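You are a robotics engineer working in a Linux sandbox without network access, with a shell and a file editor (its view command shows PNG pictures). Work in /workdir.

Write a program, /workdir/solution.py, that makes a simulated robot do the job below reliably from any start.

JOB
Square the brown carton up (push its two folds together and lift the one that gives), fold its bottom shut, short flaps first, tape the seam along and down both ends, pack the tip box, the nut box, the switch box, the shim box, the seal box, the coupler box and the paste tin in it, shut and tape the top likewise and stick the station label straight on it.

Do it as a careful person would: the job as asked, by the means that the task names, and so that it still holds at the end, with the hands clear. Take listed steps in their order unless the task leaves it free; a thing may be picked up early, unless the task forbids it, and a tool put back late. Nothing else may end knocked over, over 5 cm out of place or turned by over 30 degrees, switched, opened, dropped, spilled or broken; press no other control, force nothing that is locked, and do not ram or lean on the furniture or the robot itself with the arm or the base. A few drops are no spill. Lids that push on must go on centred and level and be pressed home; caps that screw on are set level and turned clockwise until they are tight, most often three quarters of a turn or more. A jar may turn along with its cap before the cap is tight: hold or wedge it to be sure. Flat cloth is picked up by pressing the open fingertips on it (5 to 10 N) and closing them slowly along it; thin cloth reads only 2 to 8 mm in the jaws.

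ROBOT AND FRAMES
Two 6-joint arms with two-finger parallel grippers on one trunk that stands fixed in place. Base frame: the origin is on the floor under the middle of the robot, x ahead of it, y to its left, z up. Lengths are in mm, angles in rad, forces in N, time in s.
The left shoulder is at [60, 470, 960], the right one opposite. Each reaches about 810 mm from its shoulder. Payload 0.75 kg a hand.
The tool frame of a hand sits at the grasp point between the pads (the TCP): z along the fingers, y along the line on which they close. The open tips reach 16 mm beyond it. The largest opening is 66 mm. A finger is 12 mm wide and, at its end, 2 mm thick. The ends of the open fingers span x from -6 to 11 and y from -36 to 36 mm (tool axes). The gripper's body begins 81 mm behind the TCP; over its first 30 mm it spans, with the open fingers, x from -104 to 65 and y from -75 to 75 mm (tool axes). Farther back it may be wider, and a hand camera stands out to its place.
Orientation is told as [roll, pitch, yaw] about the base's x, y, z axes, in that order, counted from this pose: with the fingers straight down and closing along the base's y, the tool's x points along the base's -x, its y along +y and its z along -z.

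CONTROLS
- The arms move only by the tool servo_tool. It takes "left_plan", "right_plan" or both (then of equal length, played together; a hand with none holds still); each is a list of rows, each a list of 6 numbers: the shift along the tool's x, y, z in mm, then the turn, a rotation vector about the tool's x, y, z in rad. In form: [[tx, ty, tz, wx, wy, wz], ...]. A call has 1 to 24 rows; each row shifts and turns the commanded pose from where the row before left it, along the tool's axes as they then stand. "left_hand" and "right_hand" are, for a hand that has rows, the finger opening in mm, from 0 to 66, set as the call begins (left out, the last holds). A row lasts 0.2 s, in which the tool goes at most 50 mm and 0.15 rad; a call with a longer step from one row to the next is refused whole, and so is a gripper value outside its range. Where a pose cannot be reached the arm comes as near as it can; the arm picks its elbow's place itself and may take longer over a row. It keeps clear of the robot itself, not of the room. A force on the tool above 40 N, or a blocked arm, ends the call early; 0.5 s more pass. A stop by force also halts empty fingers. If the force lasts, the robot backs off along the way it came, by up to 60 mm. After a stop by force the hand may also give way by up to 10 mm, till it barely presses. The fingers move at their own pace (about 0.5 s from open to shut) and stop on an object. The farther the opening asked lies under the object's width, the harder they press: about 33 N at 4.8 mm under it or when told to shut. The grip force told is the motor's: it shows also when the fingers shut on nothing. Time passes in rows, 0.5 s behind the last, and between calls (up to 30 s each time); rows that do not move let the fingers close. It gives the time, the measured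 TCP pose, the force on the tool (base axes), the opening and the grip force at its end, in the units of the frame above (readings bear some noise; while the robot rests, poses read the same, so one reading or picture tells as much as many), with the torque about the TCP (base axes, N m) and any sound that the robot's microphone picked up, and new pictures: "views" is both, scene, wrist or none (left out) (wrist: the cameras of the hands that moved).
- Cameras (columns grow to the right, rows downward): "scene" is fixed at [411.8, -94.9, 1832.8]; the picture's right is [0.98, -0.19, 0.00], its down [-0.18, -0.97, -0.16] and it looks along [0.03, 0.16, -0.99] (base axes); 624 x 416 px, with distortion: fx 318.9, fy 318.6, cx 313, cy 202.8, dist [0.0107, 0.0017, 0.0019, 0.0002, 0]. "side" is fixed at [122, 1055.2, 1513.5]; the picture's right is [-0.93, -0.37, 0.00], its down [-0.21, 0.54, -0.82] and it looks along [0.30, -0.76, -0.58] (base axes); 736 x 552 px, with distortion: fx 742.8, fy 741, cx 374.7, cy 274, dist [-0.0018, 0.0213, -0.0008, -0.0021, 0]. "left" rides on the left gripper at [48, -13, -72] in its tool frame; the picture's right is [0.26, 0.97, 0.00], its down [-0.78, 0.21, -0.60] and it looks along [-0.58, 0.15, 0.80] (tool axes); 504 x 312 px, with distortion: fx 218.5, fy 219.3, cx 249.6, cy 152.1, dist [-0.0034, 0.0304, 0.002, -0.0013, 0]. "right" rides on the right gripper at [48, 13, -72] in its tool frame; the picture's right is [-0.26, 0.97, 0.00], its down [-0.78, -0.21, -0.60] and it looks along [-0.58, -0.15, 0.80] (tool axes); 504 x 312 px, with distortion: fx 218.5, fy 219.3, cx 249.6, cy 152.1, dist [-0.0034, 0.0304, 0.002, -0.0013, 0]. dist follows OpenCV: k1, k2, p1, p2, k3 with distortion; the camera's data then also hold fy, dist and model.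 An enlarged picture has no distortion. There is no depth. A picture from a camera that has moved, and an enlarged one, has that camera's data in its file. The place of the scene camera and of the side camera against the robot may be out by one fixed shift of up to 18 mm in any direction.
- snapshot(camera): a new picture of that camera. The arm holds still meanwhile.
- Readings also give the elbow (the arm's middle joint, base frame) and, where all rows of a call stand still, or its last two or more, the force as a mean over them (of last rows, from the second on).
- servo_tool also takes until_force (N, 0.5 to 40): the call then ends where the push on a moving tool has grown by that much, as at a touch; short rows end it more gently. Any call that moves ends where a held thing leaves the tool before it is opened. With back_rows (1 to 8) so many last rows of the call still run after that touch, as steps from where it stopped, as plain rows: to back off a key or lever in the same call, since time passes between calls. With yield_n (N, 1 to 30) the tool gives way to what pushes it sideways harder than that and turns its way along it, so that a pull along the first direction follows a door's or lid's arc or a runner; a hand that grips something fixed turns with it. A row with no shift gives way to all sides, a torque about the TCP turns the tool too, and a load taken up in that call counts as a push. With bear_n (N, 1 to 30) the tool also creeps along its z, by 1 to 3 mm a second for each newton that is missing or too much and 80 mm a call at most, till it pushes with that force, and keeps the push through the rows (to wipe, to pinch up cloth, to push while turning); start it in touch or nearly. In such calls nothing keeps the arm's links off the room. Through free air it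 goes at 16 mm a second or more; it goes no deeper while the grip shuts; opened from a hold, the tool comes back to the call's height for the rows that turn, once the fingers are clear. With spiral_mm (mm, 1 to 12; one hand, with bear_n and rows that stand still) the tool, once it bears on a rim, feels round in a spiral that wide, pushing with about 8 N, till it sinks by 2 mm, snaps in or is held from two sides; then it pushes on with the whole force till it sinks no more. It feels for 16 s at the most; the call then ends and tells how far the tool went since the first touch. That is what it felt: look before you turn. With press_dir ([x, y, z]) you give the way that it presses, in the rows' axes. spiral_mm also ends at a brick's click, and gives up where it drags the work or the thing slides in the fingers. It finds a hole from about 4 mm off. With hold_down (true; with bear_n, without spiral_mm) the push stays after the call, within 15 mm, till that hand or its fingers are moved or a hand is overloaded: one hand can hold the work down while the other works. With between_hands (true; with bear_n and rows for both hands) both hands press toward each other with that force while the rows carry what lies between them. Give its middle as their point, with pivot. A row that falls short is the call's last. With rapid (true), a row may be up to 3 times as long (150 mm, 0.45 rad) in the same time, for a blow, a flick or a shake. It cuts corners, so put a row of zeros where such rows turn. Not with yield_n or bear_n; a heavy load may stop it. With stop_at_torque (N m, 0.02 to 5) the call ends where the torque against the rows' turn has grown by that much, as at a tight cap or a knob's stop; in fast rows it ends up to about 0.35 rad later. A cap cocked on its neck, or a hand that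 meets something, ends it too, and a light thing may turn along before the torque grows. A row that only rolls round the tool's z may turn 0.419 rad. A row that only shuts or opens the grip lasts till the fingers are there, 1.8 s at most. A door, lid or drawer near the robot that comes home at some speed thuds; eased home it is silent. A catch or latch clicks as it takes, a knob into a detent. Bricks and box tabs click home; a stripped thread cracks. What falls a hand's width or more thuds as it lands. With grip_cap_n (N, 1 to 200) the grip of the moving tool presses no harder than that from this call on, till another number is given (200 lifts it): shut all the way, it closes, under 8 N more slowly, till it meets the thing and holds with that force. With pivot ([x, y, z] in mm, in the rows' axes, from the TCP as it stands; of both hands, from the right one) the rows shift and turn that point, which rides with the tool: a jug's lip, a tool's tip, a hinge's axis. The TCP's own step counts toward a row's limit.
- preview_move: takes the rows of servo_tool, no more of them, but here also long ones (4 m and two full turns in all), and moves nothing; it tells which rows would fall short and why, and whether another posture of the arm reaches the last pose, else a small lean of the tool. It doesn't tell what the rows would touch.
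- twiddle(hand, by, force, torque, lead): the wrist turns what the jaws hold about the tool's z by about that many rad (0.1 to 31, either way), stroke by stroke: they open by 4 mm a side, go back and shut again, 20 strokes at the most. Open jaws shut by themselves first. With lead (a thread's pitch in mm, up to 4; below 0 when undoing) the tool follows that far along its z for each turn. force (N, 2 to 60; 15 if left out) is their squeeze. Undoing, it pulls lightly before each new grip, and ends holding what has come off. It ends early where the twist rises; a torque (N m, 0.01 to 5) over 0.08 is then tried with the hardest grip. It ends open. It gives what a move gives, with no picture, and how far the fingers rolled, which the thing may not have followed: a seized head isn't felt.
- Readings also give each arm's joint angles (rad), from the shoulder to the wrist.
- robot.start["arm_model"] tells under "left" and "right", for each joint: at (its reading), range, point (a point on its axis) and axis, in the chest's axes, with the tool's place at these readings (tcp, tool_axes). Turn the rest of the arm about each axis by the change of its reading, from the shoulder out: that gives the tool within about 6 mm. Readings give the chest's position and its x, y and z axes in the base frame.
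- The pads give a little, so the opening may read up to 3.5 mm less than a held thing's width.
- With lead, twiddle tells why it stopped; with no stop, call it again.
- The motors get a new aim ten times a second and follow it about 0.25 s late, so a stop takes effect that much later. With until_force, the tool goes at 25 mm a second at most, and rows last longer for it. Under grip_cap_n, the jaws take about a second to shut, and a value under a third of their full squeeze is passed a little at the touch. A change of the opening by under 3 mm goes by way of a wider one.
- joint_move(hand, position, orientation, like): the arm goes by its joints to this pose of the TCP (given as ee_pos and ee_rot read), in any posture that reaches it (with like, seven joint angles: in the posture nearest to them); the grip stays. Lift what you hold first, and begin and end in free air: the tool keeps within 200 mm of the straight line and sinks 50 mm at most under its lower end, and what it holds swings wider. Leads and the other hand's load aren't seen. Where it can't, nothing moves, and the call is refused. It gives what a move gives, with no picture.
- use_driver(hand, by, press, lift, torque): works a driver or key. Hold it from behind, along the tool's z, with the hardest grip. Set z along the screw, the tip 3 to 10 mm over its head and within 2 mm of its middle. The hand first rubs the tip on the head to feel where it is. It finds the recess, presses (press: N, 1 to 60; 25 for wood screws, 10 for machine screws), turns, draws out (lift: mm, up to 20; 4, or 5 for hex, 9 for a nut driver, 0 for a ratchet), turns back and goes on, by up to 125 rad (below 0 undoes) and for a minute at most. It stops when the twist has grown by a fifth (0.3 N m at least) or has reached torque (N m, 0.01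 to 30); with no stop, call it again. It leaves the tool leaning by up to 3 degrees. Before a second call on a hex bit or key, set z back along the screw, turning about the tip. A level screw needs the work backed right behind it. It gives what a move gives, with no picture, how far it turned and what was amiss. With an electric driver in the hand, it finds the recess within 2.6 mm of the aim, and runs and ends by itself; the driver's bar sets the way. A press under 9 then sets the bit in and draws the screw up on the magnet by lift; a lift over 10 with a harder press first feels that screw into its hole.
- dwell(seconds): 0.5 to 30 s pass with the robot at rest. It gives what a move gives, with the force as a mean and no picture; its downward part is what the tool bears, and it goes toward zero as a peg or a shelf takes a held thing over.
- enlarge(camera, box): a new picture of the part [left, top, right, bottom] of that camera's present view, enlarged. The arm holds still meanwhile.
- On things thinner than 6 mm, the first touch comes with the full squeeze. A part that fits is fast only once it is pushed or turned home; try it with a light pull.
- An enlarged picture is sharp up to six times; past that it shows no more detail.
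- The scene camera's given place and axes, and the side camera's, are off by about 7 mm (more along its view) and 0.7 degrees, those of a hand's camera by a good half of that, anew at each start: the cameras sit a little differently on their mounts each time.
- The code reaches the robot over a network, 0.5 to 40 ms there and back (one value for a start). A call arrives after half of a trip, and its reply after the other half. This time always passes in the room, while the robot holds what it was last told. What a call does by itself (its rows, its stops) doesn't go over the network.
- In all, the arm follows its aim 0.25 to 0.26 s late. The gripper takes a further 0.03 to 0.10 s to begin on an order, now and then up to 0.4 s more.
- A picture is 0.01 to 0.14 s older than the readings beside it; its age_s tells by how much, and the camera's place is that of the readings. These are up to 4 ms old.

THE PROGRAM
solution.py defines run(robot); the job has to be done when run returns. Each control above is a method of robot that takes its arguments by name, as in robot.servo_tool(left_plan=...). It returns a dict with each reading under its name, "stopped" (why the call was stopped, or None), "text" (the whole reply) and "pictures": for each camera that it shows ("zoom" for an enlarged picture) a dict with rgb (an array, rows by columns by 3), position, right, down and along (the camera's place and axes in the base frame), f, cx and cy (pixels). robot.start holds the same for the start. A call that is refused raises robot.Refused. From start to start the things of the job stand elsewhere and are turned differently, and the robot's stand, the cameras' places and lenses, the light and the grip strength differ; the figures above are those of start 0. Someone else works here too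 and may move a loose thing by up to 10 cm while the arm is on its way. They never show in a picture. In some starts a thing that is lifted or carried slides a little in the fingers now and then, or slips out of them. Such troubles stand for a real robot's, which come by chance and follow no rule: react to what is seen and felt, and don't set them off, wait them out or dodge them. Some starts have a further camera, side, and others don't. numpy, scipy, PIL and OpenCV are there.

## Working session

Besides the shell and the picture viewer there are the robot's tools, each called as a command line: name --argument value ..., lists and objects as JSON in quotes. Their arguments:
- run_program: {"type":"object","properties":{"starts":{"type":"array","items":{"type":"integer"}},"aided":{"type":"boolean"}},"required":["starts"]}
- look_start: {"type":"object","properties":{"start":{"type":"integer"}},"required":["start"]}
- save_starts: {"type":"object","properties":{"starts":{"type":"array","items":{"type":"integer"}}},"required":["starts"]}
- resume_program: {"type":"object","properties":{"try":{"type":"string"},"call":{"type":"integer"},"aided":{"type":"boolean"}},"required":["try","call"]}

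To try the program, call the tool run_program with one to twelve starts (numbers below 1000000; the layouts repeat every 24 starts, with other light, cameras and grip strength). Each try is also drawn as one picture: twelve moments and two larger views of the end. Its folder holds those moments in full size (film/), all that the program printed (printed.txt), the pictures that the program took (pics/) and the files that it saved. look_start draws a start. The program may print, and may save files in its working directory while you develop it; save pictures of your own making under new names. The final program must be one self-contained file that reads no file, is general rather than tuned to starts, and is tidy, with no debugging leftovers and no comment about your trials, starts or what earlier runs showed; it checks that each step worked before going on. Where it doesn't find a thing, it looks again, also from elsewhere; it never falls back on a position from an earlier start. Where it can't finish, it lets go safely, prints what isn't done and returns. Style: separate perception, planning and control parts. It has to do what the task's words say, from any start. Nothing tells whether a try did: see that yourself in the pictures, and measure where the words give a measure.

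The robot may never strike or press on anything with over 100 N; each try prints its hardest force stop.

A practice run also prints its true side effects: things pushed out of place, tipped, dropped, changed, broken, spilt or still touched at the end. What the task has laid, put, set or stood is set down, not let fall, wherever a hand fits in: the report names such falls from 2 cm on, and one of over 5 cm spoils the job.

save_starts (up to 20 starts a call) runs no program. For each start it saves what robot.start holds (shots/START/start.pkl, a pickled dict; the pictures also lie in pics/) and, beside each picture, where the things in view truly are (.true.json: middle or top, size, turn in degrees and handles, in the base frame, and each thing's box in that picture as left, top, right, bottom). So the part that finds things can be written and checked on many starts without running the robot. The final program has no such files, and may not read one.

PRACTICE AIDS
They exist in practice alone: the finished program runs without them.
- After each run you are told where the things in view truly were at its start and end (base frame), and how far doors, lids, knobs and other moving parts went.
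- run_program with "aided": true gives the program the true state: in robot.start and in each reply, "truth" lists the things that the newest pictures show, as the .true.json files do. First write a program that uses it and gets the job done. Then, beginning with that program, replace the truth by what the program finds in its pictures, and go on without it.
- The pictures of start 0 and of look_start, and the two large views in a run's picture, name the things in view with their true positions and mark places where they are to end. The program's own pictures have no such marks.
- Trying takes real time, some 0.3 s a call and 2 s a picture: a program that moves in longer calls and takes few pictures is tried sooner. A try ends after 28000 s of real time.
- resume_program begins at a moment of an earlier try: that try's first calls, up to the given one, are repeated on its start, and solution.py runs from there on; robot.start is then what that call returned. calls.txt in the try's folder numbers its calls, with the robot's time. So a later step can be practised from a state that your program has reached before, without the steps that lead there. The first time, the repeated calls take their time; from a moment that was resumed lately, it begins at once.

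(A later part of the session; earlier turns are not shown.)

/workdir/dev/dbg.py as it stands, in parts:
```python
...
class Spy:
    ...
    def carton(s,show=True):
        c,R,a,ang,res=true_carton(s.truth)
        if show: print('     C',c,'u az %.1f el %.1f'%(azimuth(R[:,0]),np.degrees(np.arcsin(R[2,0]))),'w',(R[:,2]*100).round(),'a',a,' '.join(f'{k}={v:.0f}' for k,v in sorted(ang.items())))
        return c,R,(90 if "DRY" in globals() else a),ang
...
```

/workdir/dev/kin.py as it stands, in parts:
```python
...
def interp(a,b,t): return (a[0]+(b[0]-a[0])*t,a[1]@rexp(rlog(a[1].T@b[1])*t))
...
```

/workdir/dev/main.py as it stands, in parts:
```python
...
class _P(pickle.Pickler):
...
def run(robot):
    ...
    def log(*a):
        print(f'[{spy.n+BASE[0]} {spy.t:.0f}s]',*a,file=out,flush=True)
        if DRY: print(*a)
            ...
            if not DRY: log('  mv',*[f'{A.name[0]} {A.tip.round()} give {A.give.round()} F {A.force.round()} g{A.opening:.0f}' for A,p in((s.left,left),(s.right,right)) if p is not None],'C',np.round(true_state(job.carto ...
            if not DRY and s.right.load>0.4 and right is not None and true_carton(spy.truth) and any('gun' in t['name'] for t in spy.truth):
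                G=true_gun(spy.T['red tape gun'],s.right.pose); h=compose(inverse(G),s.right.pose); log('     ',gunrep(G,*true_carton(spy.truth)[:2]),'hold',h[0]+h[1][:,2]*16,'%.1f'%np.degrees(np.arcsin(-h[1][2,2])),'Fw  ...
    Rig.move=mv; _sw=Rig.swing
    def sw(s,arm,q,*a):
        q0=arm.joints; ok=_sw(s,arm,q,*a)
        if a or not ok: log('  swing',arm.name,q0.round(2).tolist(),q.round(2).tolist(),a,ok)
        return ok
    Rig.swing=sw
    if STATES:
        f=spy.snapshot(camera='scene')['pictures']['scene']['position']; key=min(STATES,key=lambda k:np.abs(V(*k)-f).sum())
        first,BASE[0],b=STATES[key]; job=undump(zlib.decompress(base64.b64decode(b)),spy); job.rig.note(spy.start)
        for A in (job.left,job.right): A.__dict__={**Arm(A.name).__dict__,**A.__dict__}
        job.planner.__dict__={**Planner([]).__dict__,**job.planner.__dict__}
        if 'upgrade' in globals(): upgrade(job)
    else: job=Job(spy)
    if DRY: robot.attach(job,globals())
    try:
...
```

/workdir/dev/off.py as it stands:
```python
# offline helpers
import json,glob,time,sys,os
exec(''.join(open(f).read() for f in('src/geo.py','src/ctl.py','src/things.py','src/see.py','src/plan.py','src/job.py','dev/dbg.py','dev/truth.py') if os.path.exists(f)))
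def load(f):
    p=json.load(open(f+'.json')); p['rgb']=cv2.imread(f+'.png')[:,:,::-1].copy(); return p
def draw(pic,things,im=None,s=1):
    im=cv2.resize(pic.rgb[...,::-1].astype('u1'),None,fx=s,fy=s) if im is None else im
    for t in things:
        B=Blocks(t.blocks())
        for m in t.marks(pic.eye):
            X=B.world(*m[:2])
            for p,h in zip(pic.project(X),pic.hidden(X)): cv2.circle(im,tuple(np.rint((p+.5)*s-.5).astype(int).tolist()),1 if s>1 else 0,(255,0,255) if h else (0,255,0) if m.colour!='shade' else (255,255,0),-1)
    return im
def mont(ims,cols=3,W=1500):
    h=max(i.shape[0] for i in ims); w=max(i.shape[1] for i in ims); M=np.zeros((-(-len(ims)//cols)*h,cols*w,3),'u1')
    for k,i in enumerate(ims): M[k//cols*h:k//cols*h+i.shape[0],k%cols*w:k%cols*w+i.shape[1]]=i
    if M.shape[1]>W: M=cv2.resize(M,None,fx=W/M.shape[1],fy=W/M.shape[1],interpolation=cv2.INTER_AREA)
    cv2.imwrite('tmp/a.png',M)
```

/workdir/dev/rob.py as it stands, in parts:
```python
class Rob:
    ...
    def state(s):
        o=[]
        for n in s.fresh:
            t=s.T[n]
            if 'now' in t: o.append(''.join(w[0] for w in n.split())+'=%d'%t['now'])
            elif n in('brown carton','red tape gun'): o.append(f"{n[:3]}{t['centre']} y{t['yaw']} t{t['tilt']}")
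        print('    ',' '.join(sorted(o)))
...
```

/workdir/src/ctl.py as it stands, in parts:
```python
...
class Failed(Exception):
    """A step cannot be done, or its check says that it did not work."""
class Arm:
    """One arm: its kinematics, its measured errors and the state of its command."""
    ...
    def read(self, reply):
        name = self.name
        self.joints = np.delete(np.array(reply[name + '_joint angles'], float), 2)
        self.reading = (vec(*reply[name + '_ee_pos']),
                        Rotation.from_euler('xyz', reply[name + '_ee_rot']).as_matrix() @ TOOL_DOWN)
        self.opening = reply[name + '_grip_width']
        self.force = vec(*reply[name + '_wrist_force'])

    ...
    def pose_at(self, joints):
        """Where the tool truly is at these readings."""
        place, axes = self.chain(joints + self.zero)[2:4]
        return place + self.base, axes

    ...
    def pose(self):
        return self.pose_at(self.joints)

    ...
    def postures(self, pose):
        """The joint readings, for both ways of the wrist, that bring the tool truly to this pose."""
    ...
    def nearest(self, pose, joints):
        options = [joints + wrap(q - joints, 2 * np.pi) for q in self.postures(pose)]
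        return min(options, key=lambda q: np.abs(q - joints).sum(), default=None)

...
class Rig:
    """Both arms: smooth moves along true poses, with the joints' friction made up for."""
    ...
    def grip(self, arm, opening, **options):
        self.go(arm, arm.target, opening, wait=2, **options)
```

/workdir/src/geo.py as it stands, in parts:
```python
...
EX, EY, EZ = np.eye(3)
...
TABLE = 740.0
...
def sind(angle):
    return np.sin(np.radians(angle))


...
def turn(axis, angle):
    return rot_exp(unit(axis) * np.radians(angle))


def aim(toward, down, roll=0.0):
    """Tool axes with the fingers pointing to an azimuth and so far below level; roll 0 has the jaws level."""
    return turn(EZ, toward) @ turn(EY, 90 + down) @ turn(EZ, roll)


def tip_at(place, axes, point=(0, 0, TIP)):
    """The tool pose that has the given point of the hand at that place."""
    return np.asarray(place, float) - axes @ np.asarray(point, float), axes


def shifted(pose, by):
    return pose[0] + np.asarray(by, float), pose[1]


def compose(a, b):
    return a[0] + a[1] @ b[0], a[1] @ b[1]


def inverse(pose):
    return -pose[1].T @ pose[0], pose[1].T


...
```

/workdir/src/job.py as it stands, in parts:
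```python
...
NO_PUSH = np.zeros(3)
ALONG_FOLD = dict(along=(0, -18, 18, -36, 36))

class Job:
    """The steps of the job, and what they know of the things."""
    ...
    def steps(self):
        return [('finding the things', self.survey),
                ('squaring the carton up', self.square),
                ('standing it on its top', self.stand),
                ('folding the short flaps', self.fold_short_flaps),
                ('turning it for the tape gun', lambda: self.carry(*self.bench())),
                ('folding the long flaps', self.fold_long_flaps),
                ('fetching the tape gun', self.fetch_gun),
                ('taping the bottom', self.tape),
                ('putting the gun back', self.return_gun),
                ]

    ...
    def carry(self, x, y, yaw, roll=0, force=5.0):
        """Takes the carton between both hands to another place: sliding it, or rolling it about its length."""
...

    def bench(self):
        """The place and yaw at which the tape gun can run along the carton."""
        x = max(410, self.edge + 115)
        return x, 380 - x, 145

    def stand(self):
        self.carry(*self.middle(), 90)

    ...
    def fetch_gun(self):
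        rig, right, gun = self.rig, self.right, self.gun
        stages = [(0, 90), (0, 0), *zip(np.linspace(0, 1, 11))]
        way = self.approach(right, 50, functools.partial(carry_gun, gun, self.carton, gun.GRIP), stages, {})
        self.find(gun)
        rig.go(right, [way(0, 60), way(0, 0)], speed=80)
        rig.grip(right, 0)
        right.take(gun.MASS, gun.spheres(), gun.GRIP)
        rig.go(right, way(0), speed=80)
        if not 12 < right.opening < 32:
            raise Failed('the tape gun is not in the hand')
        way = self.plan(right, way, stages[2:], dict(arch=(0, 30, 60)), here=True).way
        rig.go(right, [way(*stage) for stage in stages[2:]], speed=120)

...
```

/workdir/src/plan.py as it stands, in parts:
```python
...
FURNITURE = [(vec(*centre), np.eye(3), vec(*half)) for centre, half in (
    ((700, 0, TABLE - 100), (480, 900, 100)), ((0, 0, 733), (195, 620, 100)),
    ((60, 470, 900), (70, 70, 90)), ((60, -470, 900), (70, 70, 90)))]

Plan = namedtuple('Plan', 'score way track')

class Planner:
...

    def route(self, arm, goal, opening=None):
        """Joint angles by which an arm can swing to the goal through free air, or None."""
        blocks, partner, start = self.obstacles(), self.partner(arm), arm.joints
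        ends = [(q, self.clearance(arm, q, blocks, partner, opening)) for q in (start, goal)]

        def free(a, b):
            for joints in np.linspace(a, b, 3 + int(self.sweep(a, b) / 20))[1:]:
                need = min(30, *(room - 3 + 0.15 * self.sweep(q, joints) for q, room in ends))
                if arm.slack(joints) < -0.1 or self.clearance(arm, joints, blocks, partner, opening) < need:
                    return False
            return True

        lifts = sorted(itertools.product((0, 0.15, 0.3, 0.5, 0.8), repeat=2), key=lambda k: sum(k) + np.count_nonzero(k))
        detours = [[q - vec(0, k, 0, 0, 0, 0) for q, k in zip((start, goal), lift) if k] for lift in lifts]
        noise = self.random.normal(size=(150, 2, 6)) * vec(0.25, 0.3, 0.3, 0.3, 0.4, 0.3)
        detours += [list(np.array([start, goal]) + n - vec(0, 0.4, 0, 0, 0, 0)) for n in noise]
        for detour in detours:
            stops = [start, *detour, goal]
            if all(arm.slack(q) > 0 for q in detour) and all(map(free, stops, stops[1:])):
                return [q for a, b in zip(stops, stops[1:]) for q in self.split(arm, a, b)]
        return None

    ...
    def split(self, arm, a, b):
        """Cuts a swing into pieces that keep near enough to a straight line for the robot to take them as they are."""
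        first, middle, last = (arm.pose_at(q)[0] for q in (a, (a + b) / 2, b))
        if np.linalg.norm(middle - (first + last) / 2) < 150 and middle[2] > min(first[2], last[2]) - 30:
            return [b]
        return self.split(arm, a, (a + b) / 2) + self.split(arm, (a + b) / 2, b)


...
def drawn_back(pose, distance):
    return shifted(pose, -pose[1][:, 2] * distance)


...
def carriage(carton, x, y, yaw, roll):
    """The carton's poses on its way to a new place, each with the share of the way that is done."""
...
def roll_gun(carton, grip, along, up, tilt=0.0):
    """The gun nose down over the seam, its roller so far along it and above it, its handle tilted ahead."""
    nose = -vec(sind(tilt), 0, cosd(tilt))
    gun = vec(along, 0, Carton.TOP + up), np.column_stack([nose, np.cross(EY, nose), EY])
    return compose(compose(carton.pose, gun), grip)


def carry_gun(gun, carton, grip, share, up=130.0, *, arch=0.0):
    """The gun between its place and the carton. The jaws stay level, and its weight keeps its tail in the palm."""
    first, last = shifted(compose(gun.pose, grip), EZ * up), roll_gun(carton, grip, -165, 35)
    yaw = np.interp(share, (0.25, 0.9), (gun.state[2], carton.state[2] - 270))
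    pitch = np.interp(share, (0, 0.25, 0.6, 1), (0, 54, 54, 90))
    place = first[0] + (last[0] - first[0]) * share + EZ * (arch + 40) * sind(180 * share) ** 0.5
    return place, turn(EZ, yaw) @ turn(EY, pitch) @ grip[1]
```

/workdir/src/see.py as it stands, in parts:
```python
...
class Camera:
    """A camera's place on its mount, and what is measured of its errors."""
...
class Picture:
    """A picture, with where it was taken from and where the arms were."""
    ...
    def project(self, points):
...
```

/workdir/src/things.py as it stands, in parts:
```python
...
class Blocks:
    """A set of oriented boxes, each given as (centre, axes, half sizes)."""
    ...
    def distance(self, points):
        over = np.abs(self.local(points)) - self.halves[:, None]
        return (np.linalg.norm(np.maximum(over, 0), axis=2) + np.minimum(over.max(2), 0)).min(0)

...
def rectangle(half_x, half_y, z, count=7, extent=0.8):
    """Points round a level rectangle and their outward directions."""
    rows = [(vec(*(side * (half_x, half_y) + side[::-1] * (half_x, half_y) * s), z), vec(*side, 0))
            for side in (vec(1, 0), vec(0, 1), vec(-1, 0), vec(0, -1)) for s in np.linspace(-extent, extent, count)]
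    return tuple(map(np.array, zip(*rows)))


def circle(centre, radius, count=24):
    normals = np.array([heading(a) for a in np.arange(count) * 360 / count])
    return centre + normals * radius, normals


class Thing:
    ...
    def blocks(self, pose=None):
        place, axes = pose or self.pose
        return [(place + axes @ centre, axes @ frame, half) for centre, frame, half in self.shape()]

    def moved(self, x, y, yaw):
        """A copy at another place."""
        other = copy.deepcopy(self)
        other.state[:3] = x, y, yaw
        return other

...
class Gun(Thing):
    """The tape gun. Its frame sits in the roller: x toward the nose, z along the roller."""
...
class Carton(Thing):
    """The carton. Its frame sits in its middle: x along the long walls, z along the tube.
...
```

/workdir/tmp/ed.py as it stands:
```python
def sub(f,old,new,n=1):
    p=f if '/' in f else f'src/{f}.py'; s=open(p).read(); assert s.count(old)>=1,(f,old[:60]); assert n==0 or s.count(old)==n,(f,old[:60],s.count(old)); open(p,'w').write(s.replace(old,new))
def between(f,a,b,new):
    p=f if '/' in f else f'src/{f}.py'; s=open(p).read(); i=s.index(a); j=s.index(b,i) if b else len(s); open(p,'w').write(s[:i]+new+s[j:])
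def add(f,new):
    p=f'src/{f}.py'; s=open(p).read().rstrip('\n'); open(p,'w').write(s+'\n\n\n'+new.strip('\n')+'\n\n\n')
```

```bash
cd /workdir && cat > tmp/k.py <<'E'
exec(open('dev/off.py').read())
np.set_printoptions(precision=2)
LAY=pickle.load(open('tmp/layouts.pkl','rb'))
def setup(n,up=False):
    L=LAY[n]; g=Gun(); g.state[:]=L['tape gun'][:3]; c=Carton(); x=max(410,L['edge']+115); c.state[:]=x,380-x,145,90,0,0,90,90,90,90
    if up: c.lower[:]=90
    return g,c
A=Arm('right'); B=Arm('left')
E
python3 - <<'E'
exec(open('tmp/k.py').read())
for n in (12,4):
    g,c=setup(n)
    for st in [(0,90),(0,0),*zip(np.linspace(0,1,11))]:
        P=carry_gun(g,c,g.GRIP,*st); print(np.round(st,1),P[0].round(),*A.postures(P))
    for st in [(-135,-55,-5),(-135,12,0),(10,12,0),(112,12,35),(135,-8,46),(135,-55,46),(150,-55,44),(225,-45,20),(205,50,0)]:
        P=roll_gun(c,g.GRIP,*st); print(st,P[0].round(),*A.postures(P))
E
```

```text
[ 0 90] [ 382. -308.  865.] [ 0.74  0.09  2.6  -2.15  0.63 -0.47] [ 0.74  0.09  2.6   0.99 -0.63  2.68]
[0 0] [ 382. -308.  775.] [ 0.74  0.51  2.57 -2.46  0.89 -0.05] [ 0.74  0.51  2.57  0.69 -0.89  3.09]
[0.] [ 382. -308.  905.] [ 0.74 -0.07  2.57 -1.89  0.55 -0.78] [ 0.74 -0.07  2.57  1.25 -0.55  2.37]
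[0.1] [ 401. -292.  953.] [ 0.62 -0.12  2.19 -0.48  0.63 -2.27] [ 0.62 -0.12  2.19  2.66 -0.63  0.87]
[0.2] [ 419. -276.  986.] [ 0.53  0.08  1.74 -0.09  1.16 -2.67] [ 0.53  0.08  1.74  3.05 -1.16  0.47]
[0.3] [ 438. -261. 1017.] [ 0.51  0.25  1.38 -0.    1.51 -2.55] [ 0.51  0.25  1.38  3.14 -1.51  0.59]
[0.4] [ 457. -245. 1045.] [ 0.52  0.34  1.15 -0.    1.64 -2.19] [ 0.52  0.34  1.15  3.14 -1.64  0.95]
[0.5] [ 476. -229. 1071.] [ 0.53  0.47  0.87 -0.    1.81 -1.83] [ 0.53  0.47  0.87  3.14 -1.81  1.31]
[0.6] [ 495. -213. 1095.] [ 0.53  0.77  0.24 -0.    2.14 -1.47] [ 0.53  0.77  0.24  3.14 -2.14  1.67]
[0.7] [ 513. -197. 1117.]
[0.8] [ 532. -181. 1137.]
[0.9] [ 551. -166. 1154.]
[1.] [ 570. -150. 1157.]
(-135, -55, -5) [ 559. -142. 1063.] [ 0.47  0.51  0.96  0.38  1.16 -0.53] [ 0.47  0.51  0.96 -2.76 -1.16  2.62]
(-135, 12, 0) [ 545. -132. 1134.] [ 0.52  0.52  0.69  0.26  1.35 -0.42] [ 0.52  0.52  0.69 -2.88 -1.35  2.72]
(10, 12, 0) [ 426.  -49. 1134.] [ 0.83  0.31  1.03  0.08  1.18 -0.14] [ 0.83  0.31  1.03 -3.06 -1.18  3.  ]
(112, 12, 35) [ 247.   76. 1119.] [ 1.48  0.58  0.75 -0.78  1.46  0.26] [ 1.48  0.58  0.75  2.37 -1.46 -2.88]
(135, -8, 46) [ 202.  108. 1080.] [ 1.61  0.79  0.56 -0.96  1.58  0.26] [ 1.61  0.79  0.56  2.18 -1.58 -2.88]
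(135, -55, 46) [ 202.  108. 1033.] [ 1.61  0.75  0.79 -0.97  1.47  0.42] [ 1.61  0.75  0.79  2.17 -1.47 -2.72]
(150, -55, 44) [ 194.  113. 1037.] [ 1.62  0.78  0.73 -0.94  1.49  0.4 ] [ 1.62  0.78  0.73  2.2  -1.49 -2.74]
(225, -45, 20) [ 195.  113. 1077.] [ 1.53  0.63  0.73 -0.59  1.39  0.45] [ 1.53  0.63  0.73  2.55 -1.39 -2.7 ]
(205, 50, 0) [ 267.   63. 1172.] [ 1.26  0.47  0.64 -0.18  1.42  0.27] [ 1.26  0.47  0.64  2.96 -1.42 -2.87]
[ 0 90] [ 555. -297.  865.] [ 0.51  0.44  1.97 -1.79  0.49 -0.94] [ 0.51  0.44  1.97  1.36 -0.49  2.2 ]
[0 0] [ 555. -297.  775.] [ 0.51  0.69  1.94 -2.14  0.58 -0.54] [ 0.51  0.69  1.94  1.01 -0.58  2.6 ]
[0.] [ 555. -297.  905.] [ 0.51  0.35  1.95 -1.57  0.48 -1.18] [ 0.51  0.35  1.95  1.57 -0.48  1.96]
[0.1] [ 560. -286.  953.] [ 0.46  0.34  1.58 -0.41  0.77 -2.36] [ 0.46  0.34  1.58  2.73 -0.77  0.78]
[0.2] [ 565. -275.  986.] [ 0.4   0.55  1.02 -0.09  1.4  -2.64] [ 0.4   0.55  1.02  3.05 -1.4   0.5 ]
[0.3] [ 571. -264. 1017.]
[0.4] [ 576. -253. 1045.]
[0.5] [ 581. -242. 1071.]
[0.6] [ 586. -231. 1095.]
[0.7] [ 591. -220. 1117.]
[0.8] [ 596. -209. 1137.]
[0.9] [ 602. -198. 1154.]
[1.] [ 607. -187. 1157.]
(-135, -55, -5) [ 596. -179. 1063.] [ 0.37  0.6   0.8   0.42  1.26 -0.59] [ 0.37  0.6   0.8  -2.72 -1.26  2.55]
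(-135, 12, 0) [ 582. -169. 1134.] [ 0.42  0.65  0.46  0.31  1.48 -0.48] [ 0.42  0.65  0.46 -2.83 -1.48  2.66]
(10, 12, 0) [ 463.  -86. 1134.] [ 0.71  0.32  1.02  0.16  1.19 -0.26] [ 0.71  0.32  1.02 -2.98 -1.19  2.88]
(112, 12, 35) [ 284.   39. 1119.] [ 1.4   0.42  1.02 -0.76  1.33  0.28] [ 1.4   0.42  1.02  2.38 -1.33 -2.86]
(135, -8, 46) [ 239.   71. 1080.] [ 1.54  0.57  0.96 -0.96  1.42  0.37] [ 1.54  0.57  0.96  2.18 -1.42 -2.78]
(135, -55, 46) [ 239.   71. 1033.] [ 1.54  0.58  1.11 -0.98  1.33  0.49] [ 1.54  0.58  1.11  2.16 -1.33 -2.65]
(150, -55, 44) [ 231.   76. 1037.] [ 1.55  0.59  1.07 -0.95  1.35  0.48] [ 1.55  0.59  1.07  2.19 -1.35 -2.66]
(225, -45, 20) [ 232.   76. 1077.] [ 1.45  0.46  1.03 -0.58  1.24  0.45] [ 1.45  0.46  1.03  2.56 -1.24 -2.69]
(205, 50, 0) [ 304.   26. 1172.] [ 1.16  0.35  0.85 -0.12  1.33  0.19] [ 1.16  0.35  0.85  3.02 -1.33 -2.96]
```

```bash
cd /workdir && python3 - <<'E'
exec(open('tmp/ed.py').read())
between('plan','def carry_gun',None,'''def carry_gun(gun, carton, grip, share, up=130.0, *, height, swerve):
    """The gun between its place and the carton. The jaws stay level, and its weight keeps its tail in the palm."""
    first, last = (drawn_back(pose, Arm.HAND)[0] for pose in (shifted(compose(gun.pose, grip), EZ * up),
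                                                             roll_gun(carton, grip, *TAPING[0])))
    wrist = first + (last - first) * share - EY * swerve * sind(180 * share ** 1.5)
    wrist[2] = np.interp(share, (0, 0.3, 0.8, 1), (first[2], height, height, last[2]))
    yaw = np.interp(share, (0.2, 0.9), (gun.state[2], carton.state[2] - 270))
    pitch = np.interp(share, (0, 0.3, 0.7, 1), (0, 54, 54, 85))
    return tip_at(wrist, turn(EZ, yaw) @ turn(EY, pitch) @ grip[1], -EZ * Arm.HAND)


''')
sub('plan',"Plan = namedtuple(","""# The stages of taping that ask most of the arm's reach: the roller's place along and above the seam, and the gun's tilt.
TAPING = ((-165, -50, -5), (-130, 17, -5), (135, -5, 46), (150, -55, 44))

Plan = namedtuple(""")
sub('plan','''    def route(self''','''    def room(self, carton, pose):
        """The distance of the carton's walls in that pose from all else, the table apart."""
        outline = pose[0] + rectangle(Carton.END, Carton.WIDTH / 2 + Carton.THICK, 0, 25, 1)[0] @ pose[1].T
        outline[:, 2] = TABLE + 20
        return Blocks(FURNITURE[1:] + [block for thing in self.things if thing is not carton
                                       for block in thing.blocks()]).distance(outline).min()

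    def bench(self, carton, arm, edge):
        """The place and yaw to which the carton can slide so that the tape gun has the easiest run along it."""
        def ease(place):
            poses = [roll_gun(carton.moved(*place), Gun.GRIP, *stage) for stage in TAPING]
            reach = max(np.linalg.norm(drawn_back(pose, arm.HAND)[0] - arm.shoulder) for pose in poses)
            return -max(reach, 555) - 0.05 * np.linalg.norm((place - carton.state[:3]) * (1, 1, 3))

        places = itertools.product(max(375, edge + 110) + np.arange(0, 61, 15), range(-130, 1, 10), (135, 145, 155))
        for place in sorted(places, key=ease, reverse=True):
            if all(self.room(carton, pose) > 14 * share for pose, share in carriage(carton, *place, 0)[:1:-1]):
                return place
        raise Failed('there is no room for taping')

    def route(self''')
between('job','    def bench(self)','    def stand(self','''    def present(self):
        self.carry(*self.planner.bench(self.carton, self.right, self.edge))

''')
sub('job','lambda: self.carry(*self.bench())','self.present')
sub('job','stages, {})','stages, GUN_WAYS)')
sub('job','dict(arch=(0, 30, 60))','GUN_WAYS',2)
sub('job',"ALONG_FOLD = dict","GUN_WAYS = dict(height=(1215, 1245, 1185), swerve=(40, 80, 0, 120))\nALONG_FOLD = dict")
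sub('dev/main.py',"    Rig.swing=sw\n","    Rig.swing=sw; _ca=Job.carry\n    def ca(s,*a,**k): log('carry',np.round(a),k); return _ca(s,*a,**k)\n    Job.carry=ca\n")
E
./mk; time ./dry 13 v | tail -22 | cut -c1-220; ./dryall
```

```text
STEP 3 folding the short flaps
plan right 0.55 ('push_short', {'spin': 0, 'out': 26, 'near': 0}, array([ 0.4,  0.3,  1.9, -1.8, -1. ,  1.2])) 0.2s slack 0.33 q4@9/10 step 0.16 room (4, 8, 'sph15@[393. -56. 911.]')
plan left 0.51 ('push_short', {'spin': 180, 'out': 26, 'near': 0}, array([ 0.3,  0.1,  2.1, -1.8, -1.1,  1.1])) 0.2s slack 0.38 q4@9/10 step 0.16 room (4, 8, 'sph13@[387. 125. 911.]')
STEP 4 turning it for the tape gun
carry [375 -70 145] {}
plan left 0.86 ('touch_wall', {'spin': 0, 'out': 45, 'first': 20, 'last': -20}, array([ 0.5,  0.1,  2.3, -1.7, -0.5, -2.3])) 0.2s slack 0.60 q6@3/20 step 0.32 room (16, 1, 'sph15@[374. 181. 910.]')
plan right 0.96 ('touch_wall', {'spin': 0, 'out': 45, 'first': 0, 'last': 20}, array([ 0.5,  0.3,  1.8, -2.1, -0.8,  1.4])) 0.0s slack 0.25 q5@19/20 step 0.08 room (13, 8, 'sph14@[ 481. -170.  916.]')
FAST JOINT left [297.8  56.8 909.7] [ 0.1  0.  -0.   1.   0.  -0.9]
FAST JOINT left [289.8  41.5 910. ] [ 0.1  0.  -0.  -1.   0.1  1.1]
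STEP 5 folding the long flaps
plan left 0.98 ('pinch_far', {'pitch': 15}, array([ 1.3,  0. ,  2.4,  1. , -0.8, -0.7])) 0.0s slack 0.65 q5@14/15 step 0.16 room (48, 3, 'sph35@[209.  40. 891.]')
plan right 0.97 ('wedge_shorts', {'pitch': 72}, array([ 0.9,  0.2,  1.4,  0. ,  1.3, -0.1])) 0.0s slack 0.83 q2@7/8 step 0.06 room (86, 0, 'self')
plan right 0.98 ('push_near', {'toward': -70}, array([ 0.5, -0.2,  2.4,  1.6,  0.7, -2.1])) 0.0s slack 0.67 q3@0/8 step 0.10 room (16, 2, 'sph13@[ 373. -125.  952.]')
plan left 1.00 ('straddle', {'pitch': 38}, array([ 1.5,  0.2,  2.2,  1.3, -1.1, -1.4])) 0.0s slack 0.78 q5@0/11 step 0.20 room (15, 1, 'sph13@[275. -45. 951.]')
STEP 6 fetching the tape gun
plan right 0.33 ('carry_gun', {'height': 1215, 'swerve': 40}, array([ 0.7,  0.1,  2.6, -2.1,  0.6, -0.5])) 0.4s slack 0.50 q6@17/43 step 0.45 room (2, 1, 'sph44@[ 235. -309.  759.]')
plan right 0.66 ('carry_gun', {'height': 1215, 'swerve': 40}, array([ 0.7, -0.1,  2.6, -1.9,  0.5, -0.8])) 0.3s slack 0.50 q6@7/33 step 0.45 room (16, 0, 'sph57@[ 450. -251.  899.]')
STEP 7 taping the bottom
plan left 0.98 ('hold_far', {'toward': 115, 'pitch': 50}, array([ 0.8,  0.6,  1.2,  0.7,  1.1, -1.2])) 0.0s slack 0.64 q3@0/4 step 0.04 room (19, 1, 'sph13@[371.  19. 955.]')
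STEP 8 putting the gun back
plan right 0.64 ('carry_gun', {'height': 1215, 'swerve': 40}, array([ 0.4,  0.4,  0.8,  0.3,  1.4, -0.5])) 0.3s slack 0.21 q3@0/37 step 0.45 room (16, 9, 'sph57@[ 428. -258.  897.]')
OK t=314 real=10
0: l0.32 r0.95 l0.77 r0.95 r0.55 l0.51 l0.91 r0.96 l0.99 r0.97 r0.98 l0.91 r-0.76 FAIL 6 fetching the tape gun Failed('the right hand has no room to work') line ['fetch_gun:1431', 'approach:1198', 'plan:1193'] call 129
FAST JOINT left [289.8  41.5 910. ] [ 0.1  0.  -0.  -1.   0.1  1.1]
FAST JOINT left [289.8  41.5 910. ] [ 0.1  0.  -0.  -1.   0.1  1.1]
FAST JOINT left [289.8  41.5 910. ] [ 0.1  0.  -0.  -1.  -0.1  1.1]
l0.98 r-0.29 OK t=311 real=5
l0.98 r0.97 r0.98 l1.00 r-1.30 FAIL 6 fetching the tape gun Failed('the right hand has no room to work') line ['fetch_gun:1431', 'approach:1198', 'plan:1193'] call 136
l0.98 r0.97 r0.98 l1.00 r0.33 r0.45 l0.98 r0.43 OK t=323 real=6
l0.98 r0.97 r0.98 l1.00 r0.33 r0.66 l0.98 r0.64 OK t=314 real=9
1: l0.94 r-0.20 l0.94 r-0.20 l0.98 r-0.45 l0.91 r0.67 r0.86 l0.91 r0.67 l0.77 r0.86 r0.55 l0.51 l0.87 r0.96 l0.99 r0.97 r0.98 l1.00 r0.37 r0.93 l0.98 r0.92 OK t=317 real=7
2: l0.94 r-0.42 l0.94 r-0.42 l0.94 r-0.73 l0.94 r0.27 l0.98 r0.87 r0.94 l0.98 r0.87 l0.77 r0.86 r0.55 l0.51 l0.86 r0.96 FAST JOINT left [297.8  56.8 909.7] [ 0.1  0.  -0.   1.   0.  -0.9]
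3: l0.36 r0.95 l0.77 r0.93 r0.55 l0.51 l0.91 r0.96 l0.99 r0.97 r0.98 l0.91 r-0.87 FAIL 6 fetching the tape gun Failed('the right hand has no room to work') line ['fetch_gun:1431', 'approach:1198', 'plan:1193'] call 130
4: l0.94 r0.99 l0.72 r0.93 r0.55 l0.51 l0.91 r0.96 l0.99 r0.97 r0.98 l0.81 r-0.87 FAIL 6 fetching the tape gun Failed('the right hand has no room to work') line ['fetch_gun:1431', 'approach:1198', 'plan:1193'] call 132
5: l0.57 r-0.62 l0.57 r-0.62 l0.86 r-0.97 l0.98 r-1.44 l-0.13 r0.28 l0.69 r-0.56 l0.50 r-0.40 l0.83 r-1.01 l0.78 r0.50 r0.91 l0.78 r0.50 l0.75 r0.85 r0.55 l0.49 l0.87 r0.96 FAST JOINT left [297.8  56.8 909.7] [ 0.1  0.  -0.   1.  -0.  -0.9]
6: l0.27 r0.99 l0.77 r0.93 r0.55 l0.51 l0.86 r0.89 l0.98 r0.98 r0.98 l1.00 r-0.14 r0.75 l0.98 FAIL 7 taping the bottom Exception('limit right [ 547.3 -168.8 1186.3] [ 0.5  0.5  0.5  0.3  1.5 -0.4]') line ['tape:1473', 'roll:1449', 'go:319'] call 162
7: l0.68 r0.99 l0.75 r0.93 r0.55 l0.49 l0.85 r0.96 l0.99 r0.97 r0.98 l1.00 r-0.29 r-0.29 FAST JOINT right [ 388.9 -339.7  931.7] [-0.  -0.  -0.   0.6 -0.  -0.6]
8: l0.97 r0.99 l0.75 r0.93 r0.55 l0.49 l0.85 r0.96 l0.99 r0.97 r0.98 l1.00 r0.36 r0.92 l0.98 r0.91 OK t=313 real=5
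9: l0.63 r0.95 l0.77 r0.93 r0.55 l0.51 l0.85 r0.96 l0.98 r0.97 r0.98 l1.00 r0.08 r0.09 l0.98 r0.06 OK t=314 real=6
10: l0.11 r0.99 l0.11 r0.99 l0.52 r0.99 r0.94 l0.52 r0.99 l0.77 r0.93 r0.55 l0.51 l0.87 r0.96 l0.99 r0.97 r0.98 l1.00 r-0.89 FAIL 6 fetching the tape gun Failed('the right hand has no room to work') line ['fetch_gun:1431', 'approach:1198', 'plan:1193'] call 137
11: l0.90 r0.74 l0.77 r0.85 r0.55 l0.51 l0.85 r0.83 l0.99 r0.97 r0.98 l1.00 r-inf FAIL 6 fetching the tape gun Failed('the right hand has no room to work') line ['fetch_gun:1431', 'approach:1198', 'plan:1193'] call 130
13: l0.44 r0.94 l0.77 r0.93 r0.55 l0.51 l0.86 r0.96 FAST JOINT left [297.8  56.8 909.7] [ 0.1  0.  -0.   1.   0.  -0.9]
real	0m10.462s
user	0m10.571s
sys	0m0.071s
```

```bash
cd /workdir && for i in 10 6 0 5; do ./dry $i v | grep carry_gun | head -1 | cut -c1-220; done; python3 - <<'E'
exec(open('tmp/k.py').read())
for n,dy in ((12,0),(11,-5),(11,12),(11,30),(4,0),(4,45),(10,-30)):
    g,c=setup(n); c.state[:2]=(375,-70) if n in(12,10) else (440,-110); g.state[2]+=dy
    w=functools.partial(carry_gun,g,c,g.GRIP,height=1215,swerve=40)
    v=A.postures(tip_at(drawn_back(w(0.3),A.HAND)[0],aim(-15,90,180),-EZ*A.HAND))[0]; q=min(A.postures(w(0)),key=lambda q:np.abs(q-v).sum())
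    G=[compose(A.pose_at(j),inverse(g.GRIP)) for j in np.linspace(q,v,9)]
    print(n,dy,A.nearest(w(0,0),q),q,v,'cant',np.round([np.degrees(np.arcsin(k[1][2,1])) for k in G]),'z',np.round([k[0][2] for k in G]))
E
```

```text
plan right -0.89 ('carry_gun', {'height': 1215, 'swerve': 40}, array([ 0.7,  0. ,  2.7, -2.2,  0.6, -0.4])) 0.3s slack 0.38 q3@2/43 step 0.50 room (-12, 1, 'sph46@[ 200. -336.  771.]')
plan right -0.14 ('carry_gun', {'height': 1215, 'swerve': 40}, array([ 0.8,  0.1,  2.6, -2.1,  0.7, -0.5])) 0.3s slack 0.48 q3@42/43 step 0.41 room (-2, 1, 'sph46@[ 210. -301.  771.]')
plan right -0.76 ('carry_gun', {'height': 1215, 'swerve': 40}, array([ 0.4,  0.4,  2.1, -2.4,  0.3, -0.6])) 0.4s slack 0.13 q6@17/45 step 0.80 room (-11, 0, 'sph35@[ 479. -249.  930.]')
plan right -1.30 ('carry_gun', {'height': 1185, 'swerve': 40}, array([ 0.6,  0.1,  2.5, -2.7,  0.5, -0.2])) 0.2s slack 0.08 q6@17/45 step 1.13 room (2, 1, 'sph44@[ 272. -329.  759.]')
12 0 [ 0.74  0.51  2.57 -2.46  0.89 -0.05] [ 0.74 -0.07  2.57 -1.89  0.55 -0.78] [ 0.5  -0.26  2.   -0.    1.4  -2.38] cant [ -0.  -2.  -4.  -7.  -9. -11. -10.  -7.   0.] z [899. 933. 950. 950. 935. 910. 883. 862. 855.]
11 -5 [ 0.51  0.58  2.25 -2.8   0.64 -0.13] [ 0.51  0.16  2.26 -2.34  0.28 -0.63] [ 0.35  0.    1.72 -0.    1.42 -2.53] cant [ -0.  -2.  -4.  -5.  -8. -11. -12.  -9.   0.] z [ 899.  963. 1002. 1013.  998.  961.  915.  875.  855.]
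11 12 [ 0.17  0.58  2.26 -0.52 -0.67 -2.96] [ 0.17  0.15  2.27 -1.07 -0.36 -2.34] [ 0.15  0.02  1.7  -0.    1.42 -2.73] cant [ 0. -4. -6. -8. -8. -7. -6. -3. -0.] z [899. 906. 908. 904. 894. 880. 865. 856. 855.]
11 30 [-0.11  0.66  2.02 -1.37 -0.76 -2.57] [-0.11  0.3   2.02 -1.75 -0.75 -2.05] [-0.03  0.16  1.52 -0.    1.46 -2.91] cant [ -0. -10. -16. -18. -18. -16. -13.  -8.   0.] z [899. 945. 982. 999. 991. 959. 916. 876. 855.]
4 0 [ 0.51  0.69  1.94 -2.14  0.58 -0.54] [ 0.51  0.35  1.95 -1.57  0.48 -1.18] [ 0.37  0.18  1.49 -0.    1.47 -2.51] cant [-0. -2. -4. -6. -8. -9. -9. -6.  0.] z [899. 923. 933. 929. 914. 894. 873. 858. 855.]
4 45 [-0.2   0.71  1.89 -1.37 -0.7  -2.46] [-0.2   0.38  1.89 -1.76 -0.7  -1.95] [-0.09  0.22  1.43 -0.    1.49 -2.97] cant [ -0. -10. -15. -17. -18. -17. -14.  -9.  -0.] z [ 899.  953.  993. 1010.  999.  964.  918.  876.  855.]
10 -30 [ 1.03  0.64  2.08 -1.38  0.96 -0.53] [ 1.03  0.27  2.08 -1.16  1.06 -0.94] [ 0.75 -0.02  1.74 -0.    1.42 -2.13] cant [  0.  -3.  -6.  -8. -10. -10.  -8.  -5.  -0.] z [899. 896. 889. 879. 868. 858. 851. 850. 855.]
```

```bash
cd /workdir && python3 - <<'E'
exec(open('dev/off.py').read())
ims=[]
for f in ('060_right','073_right','033_left','046_left'):
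    p=load('runs/044_start13/pics/'+f); P=Picture(Camera('x',p),p); im=cv2.resize((255*(p['rgb'][...,::-1]/255)**0.55).astype('u1'),None,fx=1.5,fy=1.5)
    for z,c in ((833,(0,255,0)),(800,(0,255,255)),(760,(0,0,255))):
        for u in P.project(np.array([(195,y,z) for y in range(-400,401,40)])): cv2.circle(im,tuple((u*1.5).astype(int).tolist()),2,c,-1)
    ims.append(im)
mont(ims,2)
E
```

```text
(no output)
```

View /workdir/tmp/a.png

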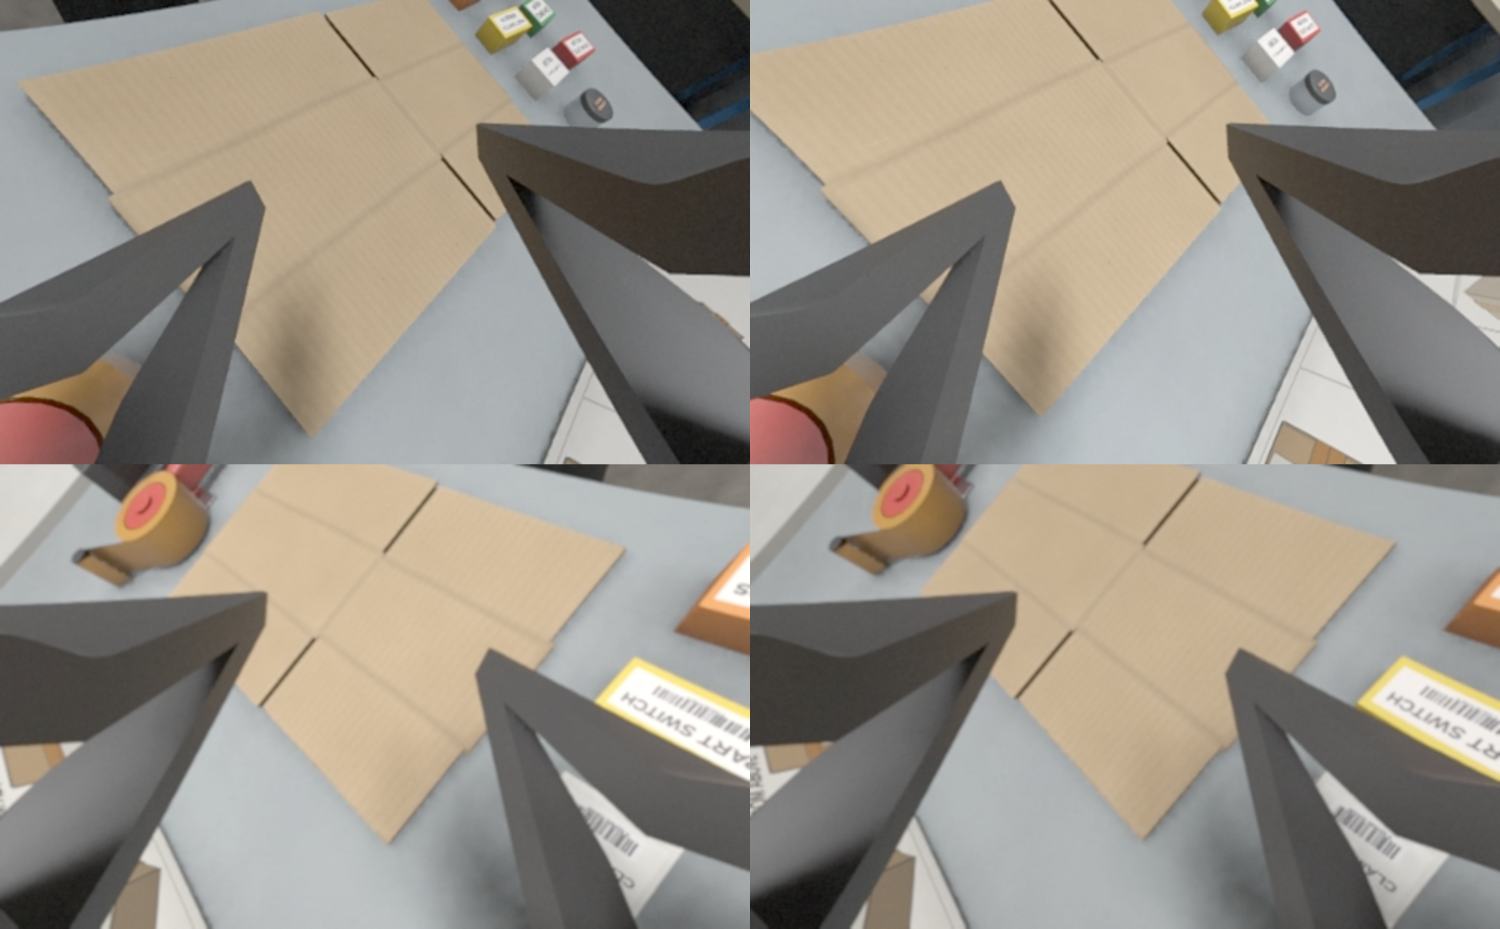

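```bash
cd /workdir && python3 - <<'E'
exec(open('dev/off.py').read())
ims=[]
fs=sorted(glob.glob('shots/*/pics/*side.json'),key=lambda f:-json.load(open(f))['position'][0])
print([(f.split('/')[1],np.round(json.load(open(f))['position']).tolist()) for f in fs[:4]])
for f in fs[:2]:
    p=load(f[:-5]); P=Picture(Camera('x',p),p); im=(255*(p['rgb'][...,::-1]/255)**0.55).astype('u1').copy()
    for z,c in ((833,(0,255,0)),(800,(0,255,255)),(760,(0,0,255))):
        for u in P.project(np.array([(195,y,z) for y in range(-600,601,40)])): cv2.circle(im,tuple((u).astype(int).tolist()),1,c,-1)
    ims.append(im)
mont(ims,2)
E
```

```text
[('23', [922.0, -505.0, 1479.0]), ('21', [885.0, 579.0, 1402.0]), ('12', [883.0, 358.0, 1589.0]), ('5', [807.0, 382.0, 1666.0])]
```

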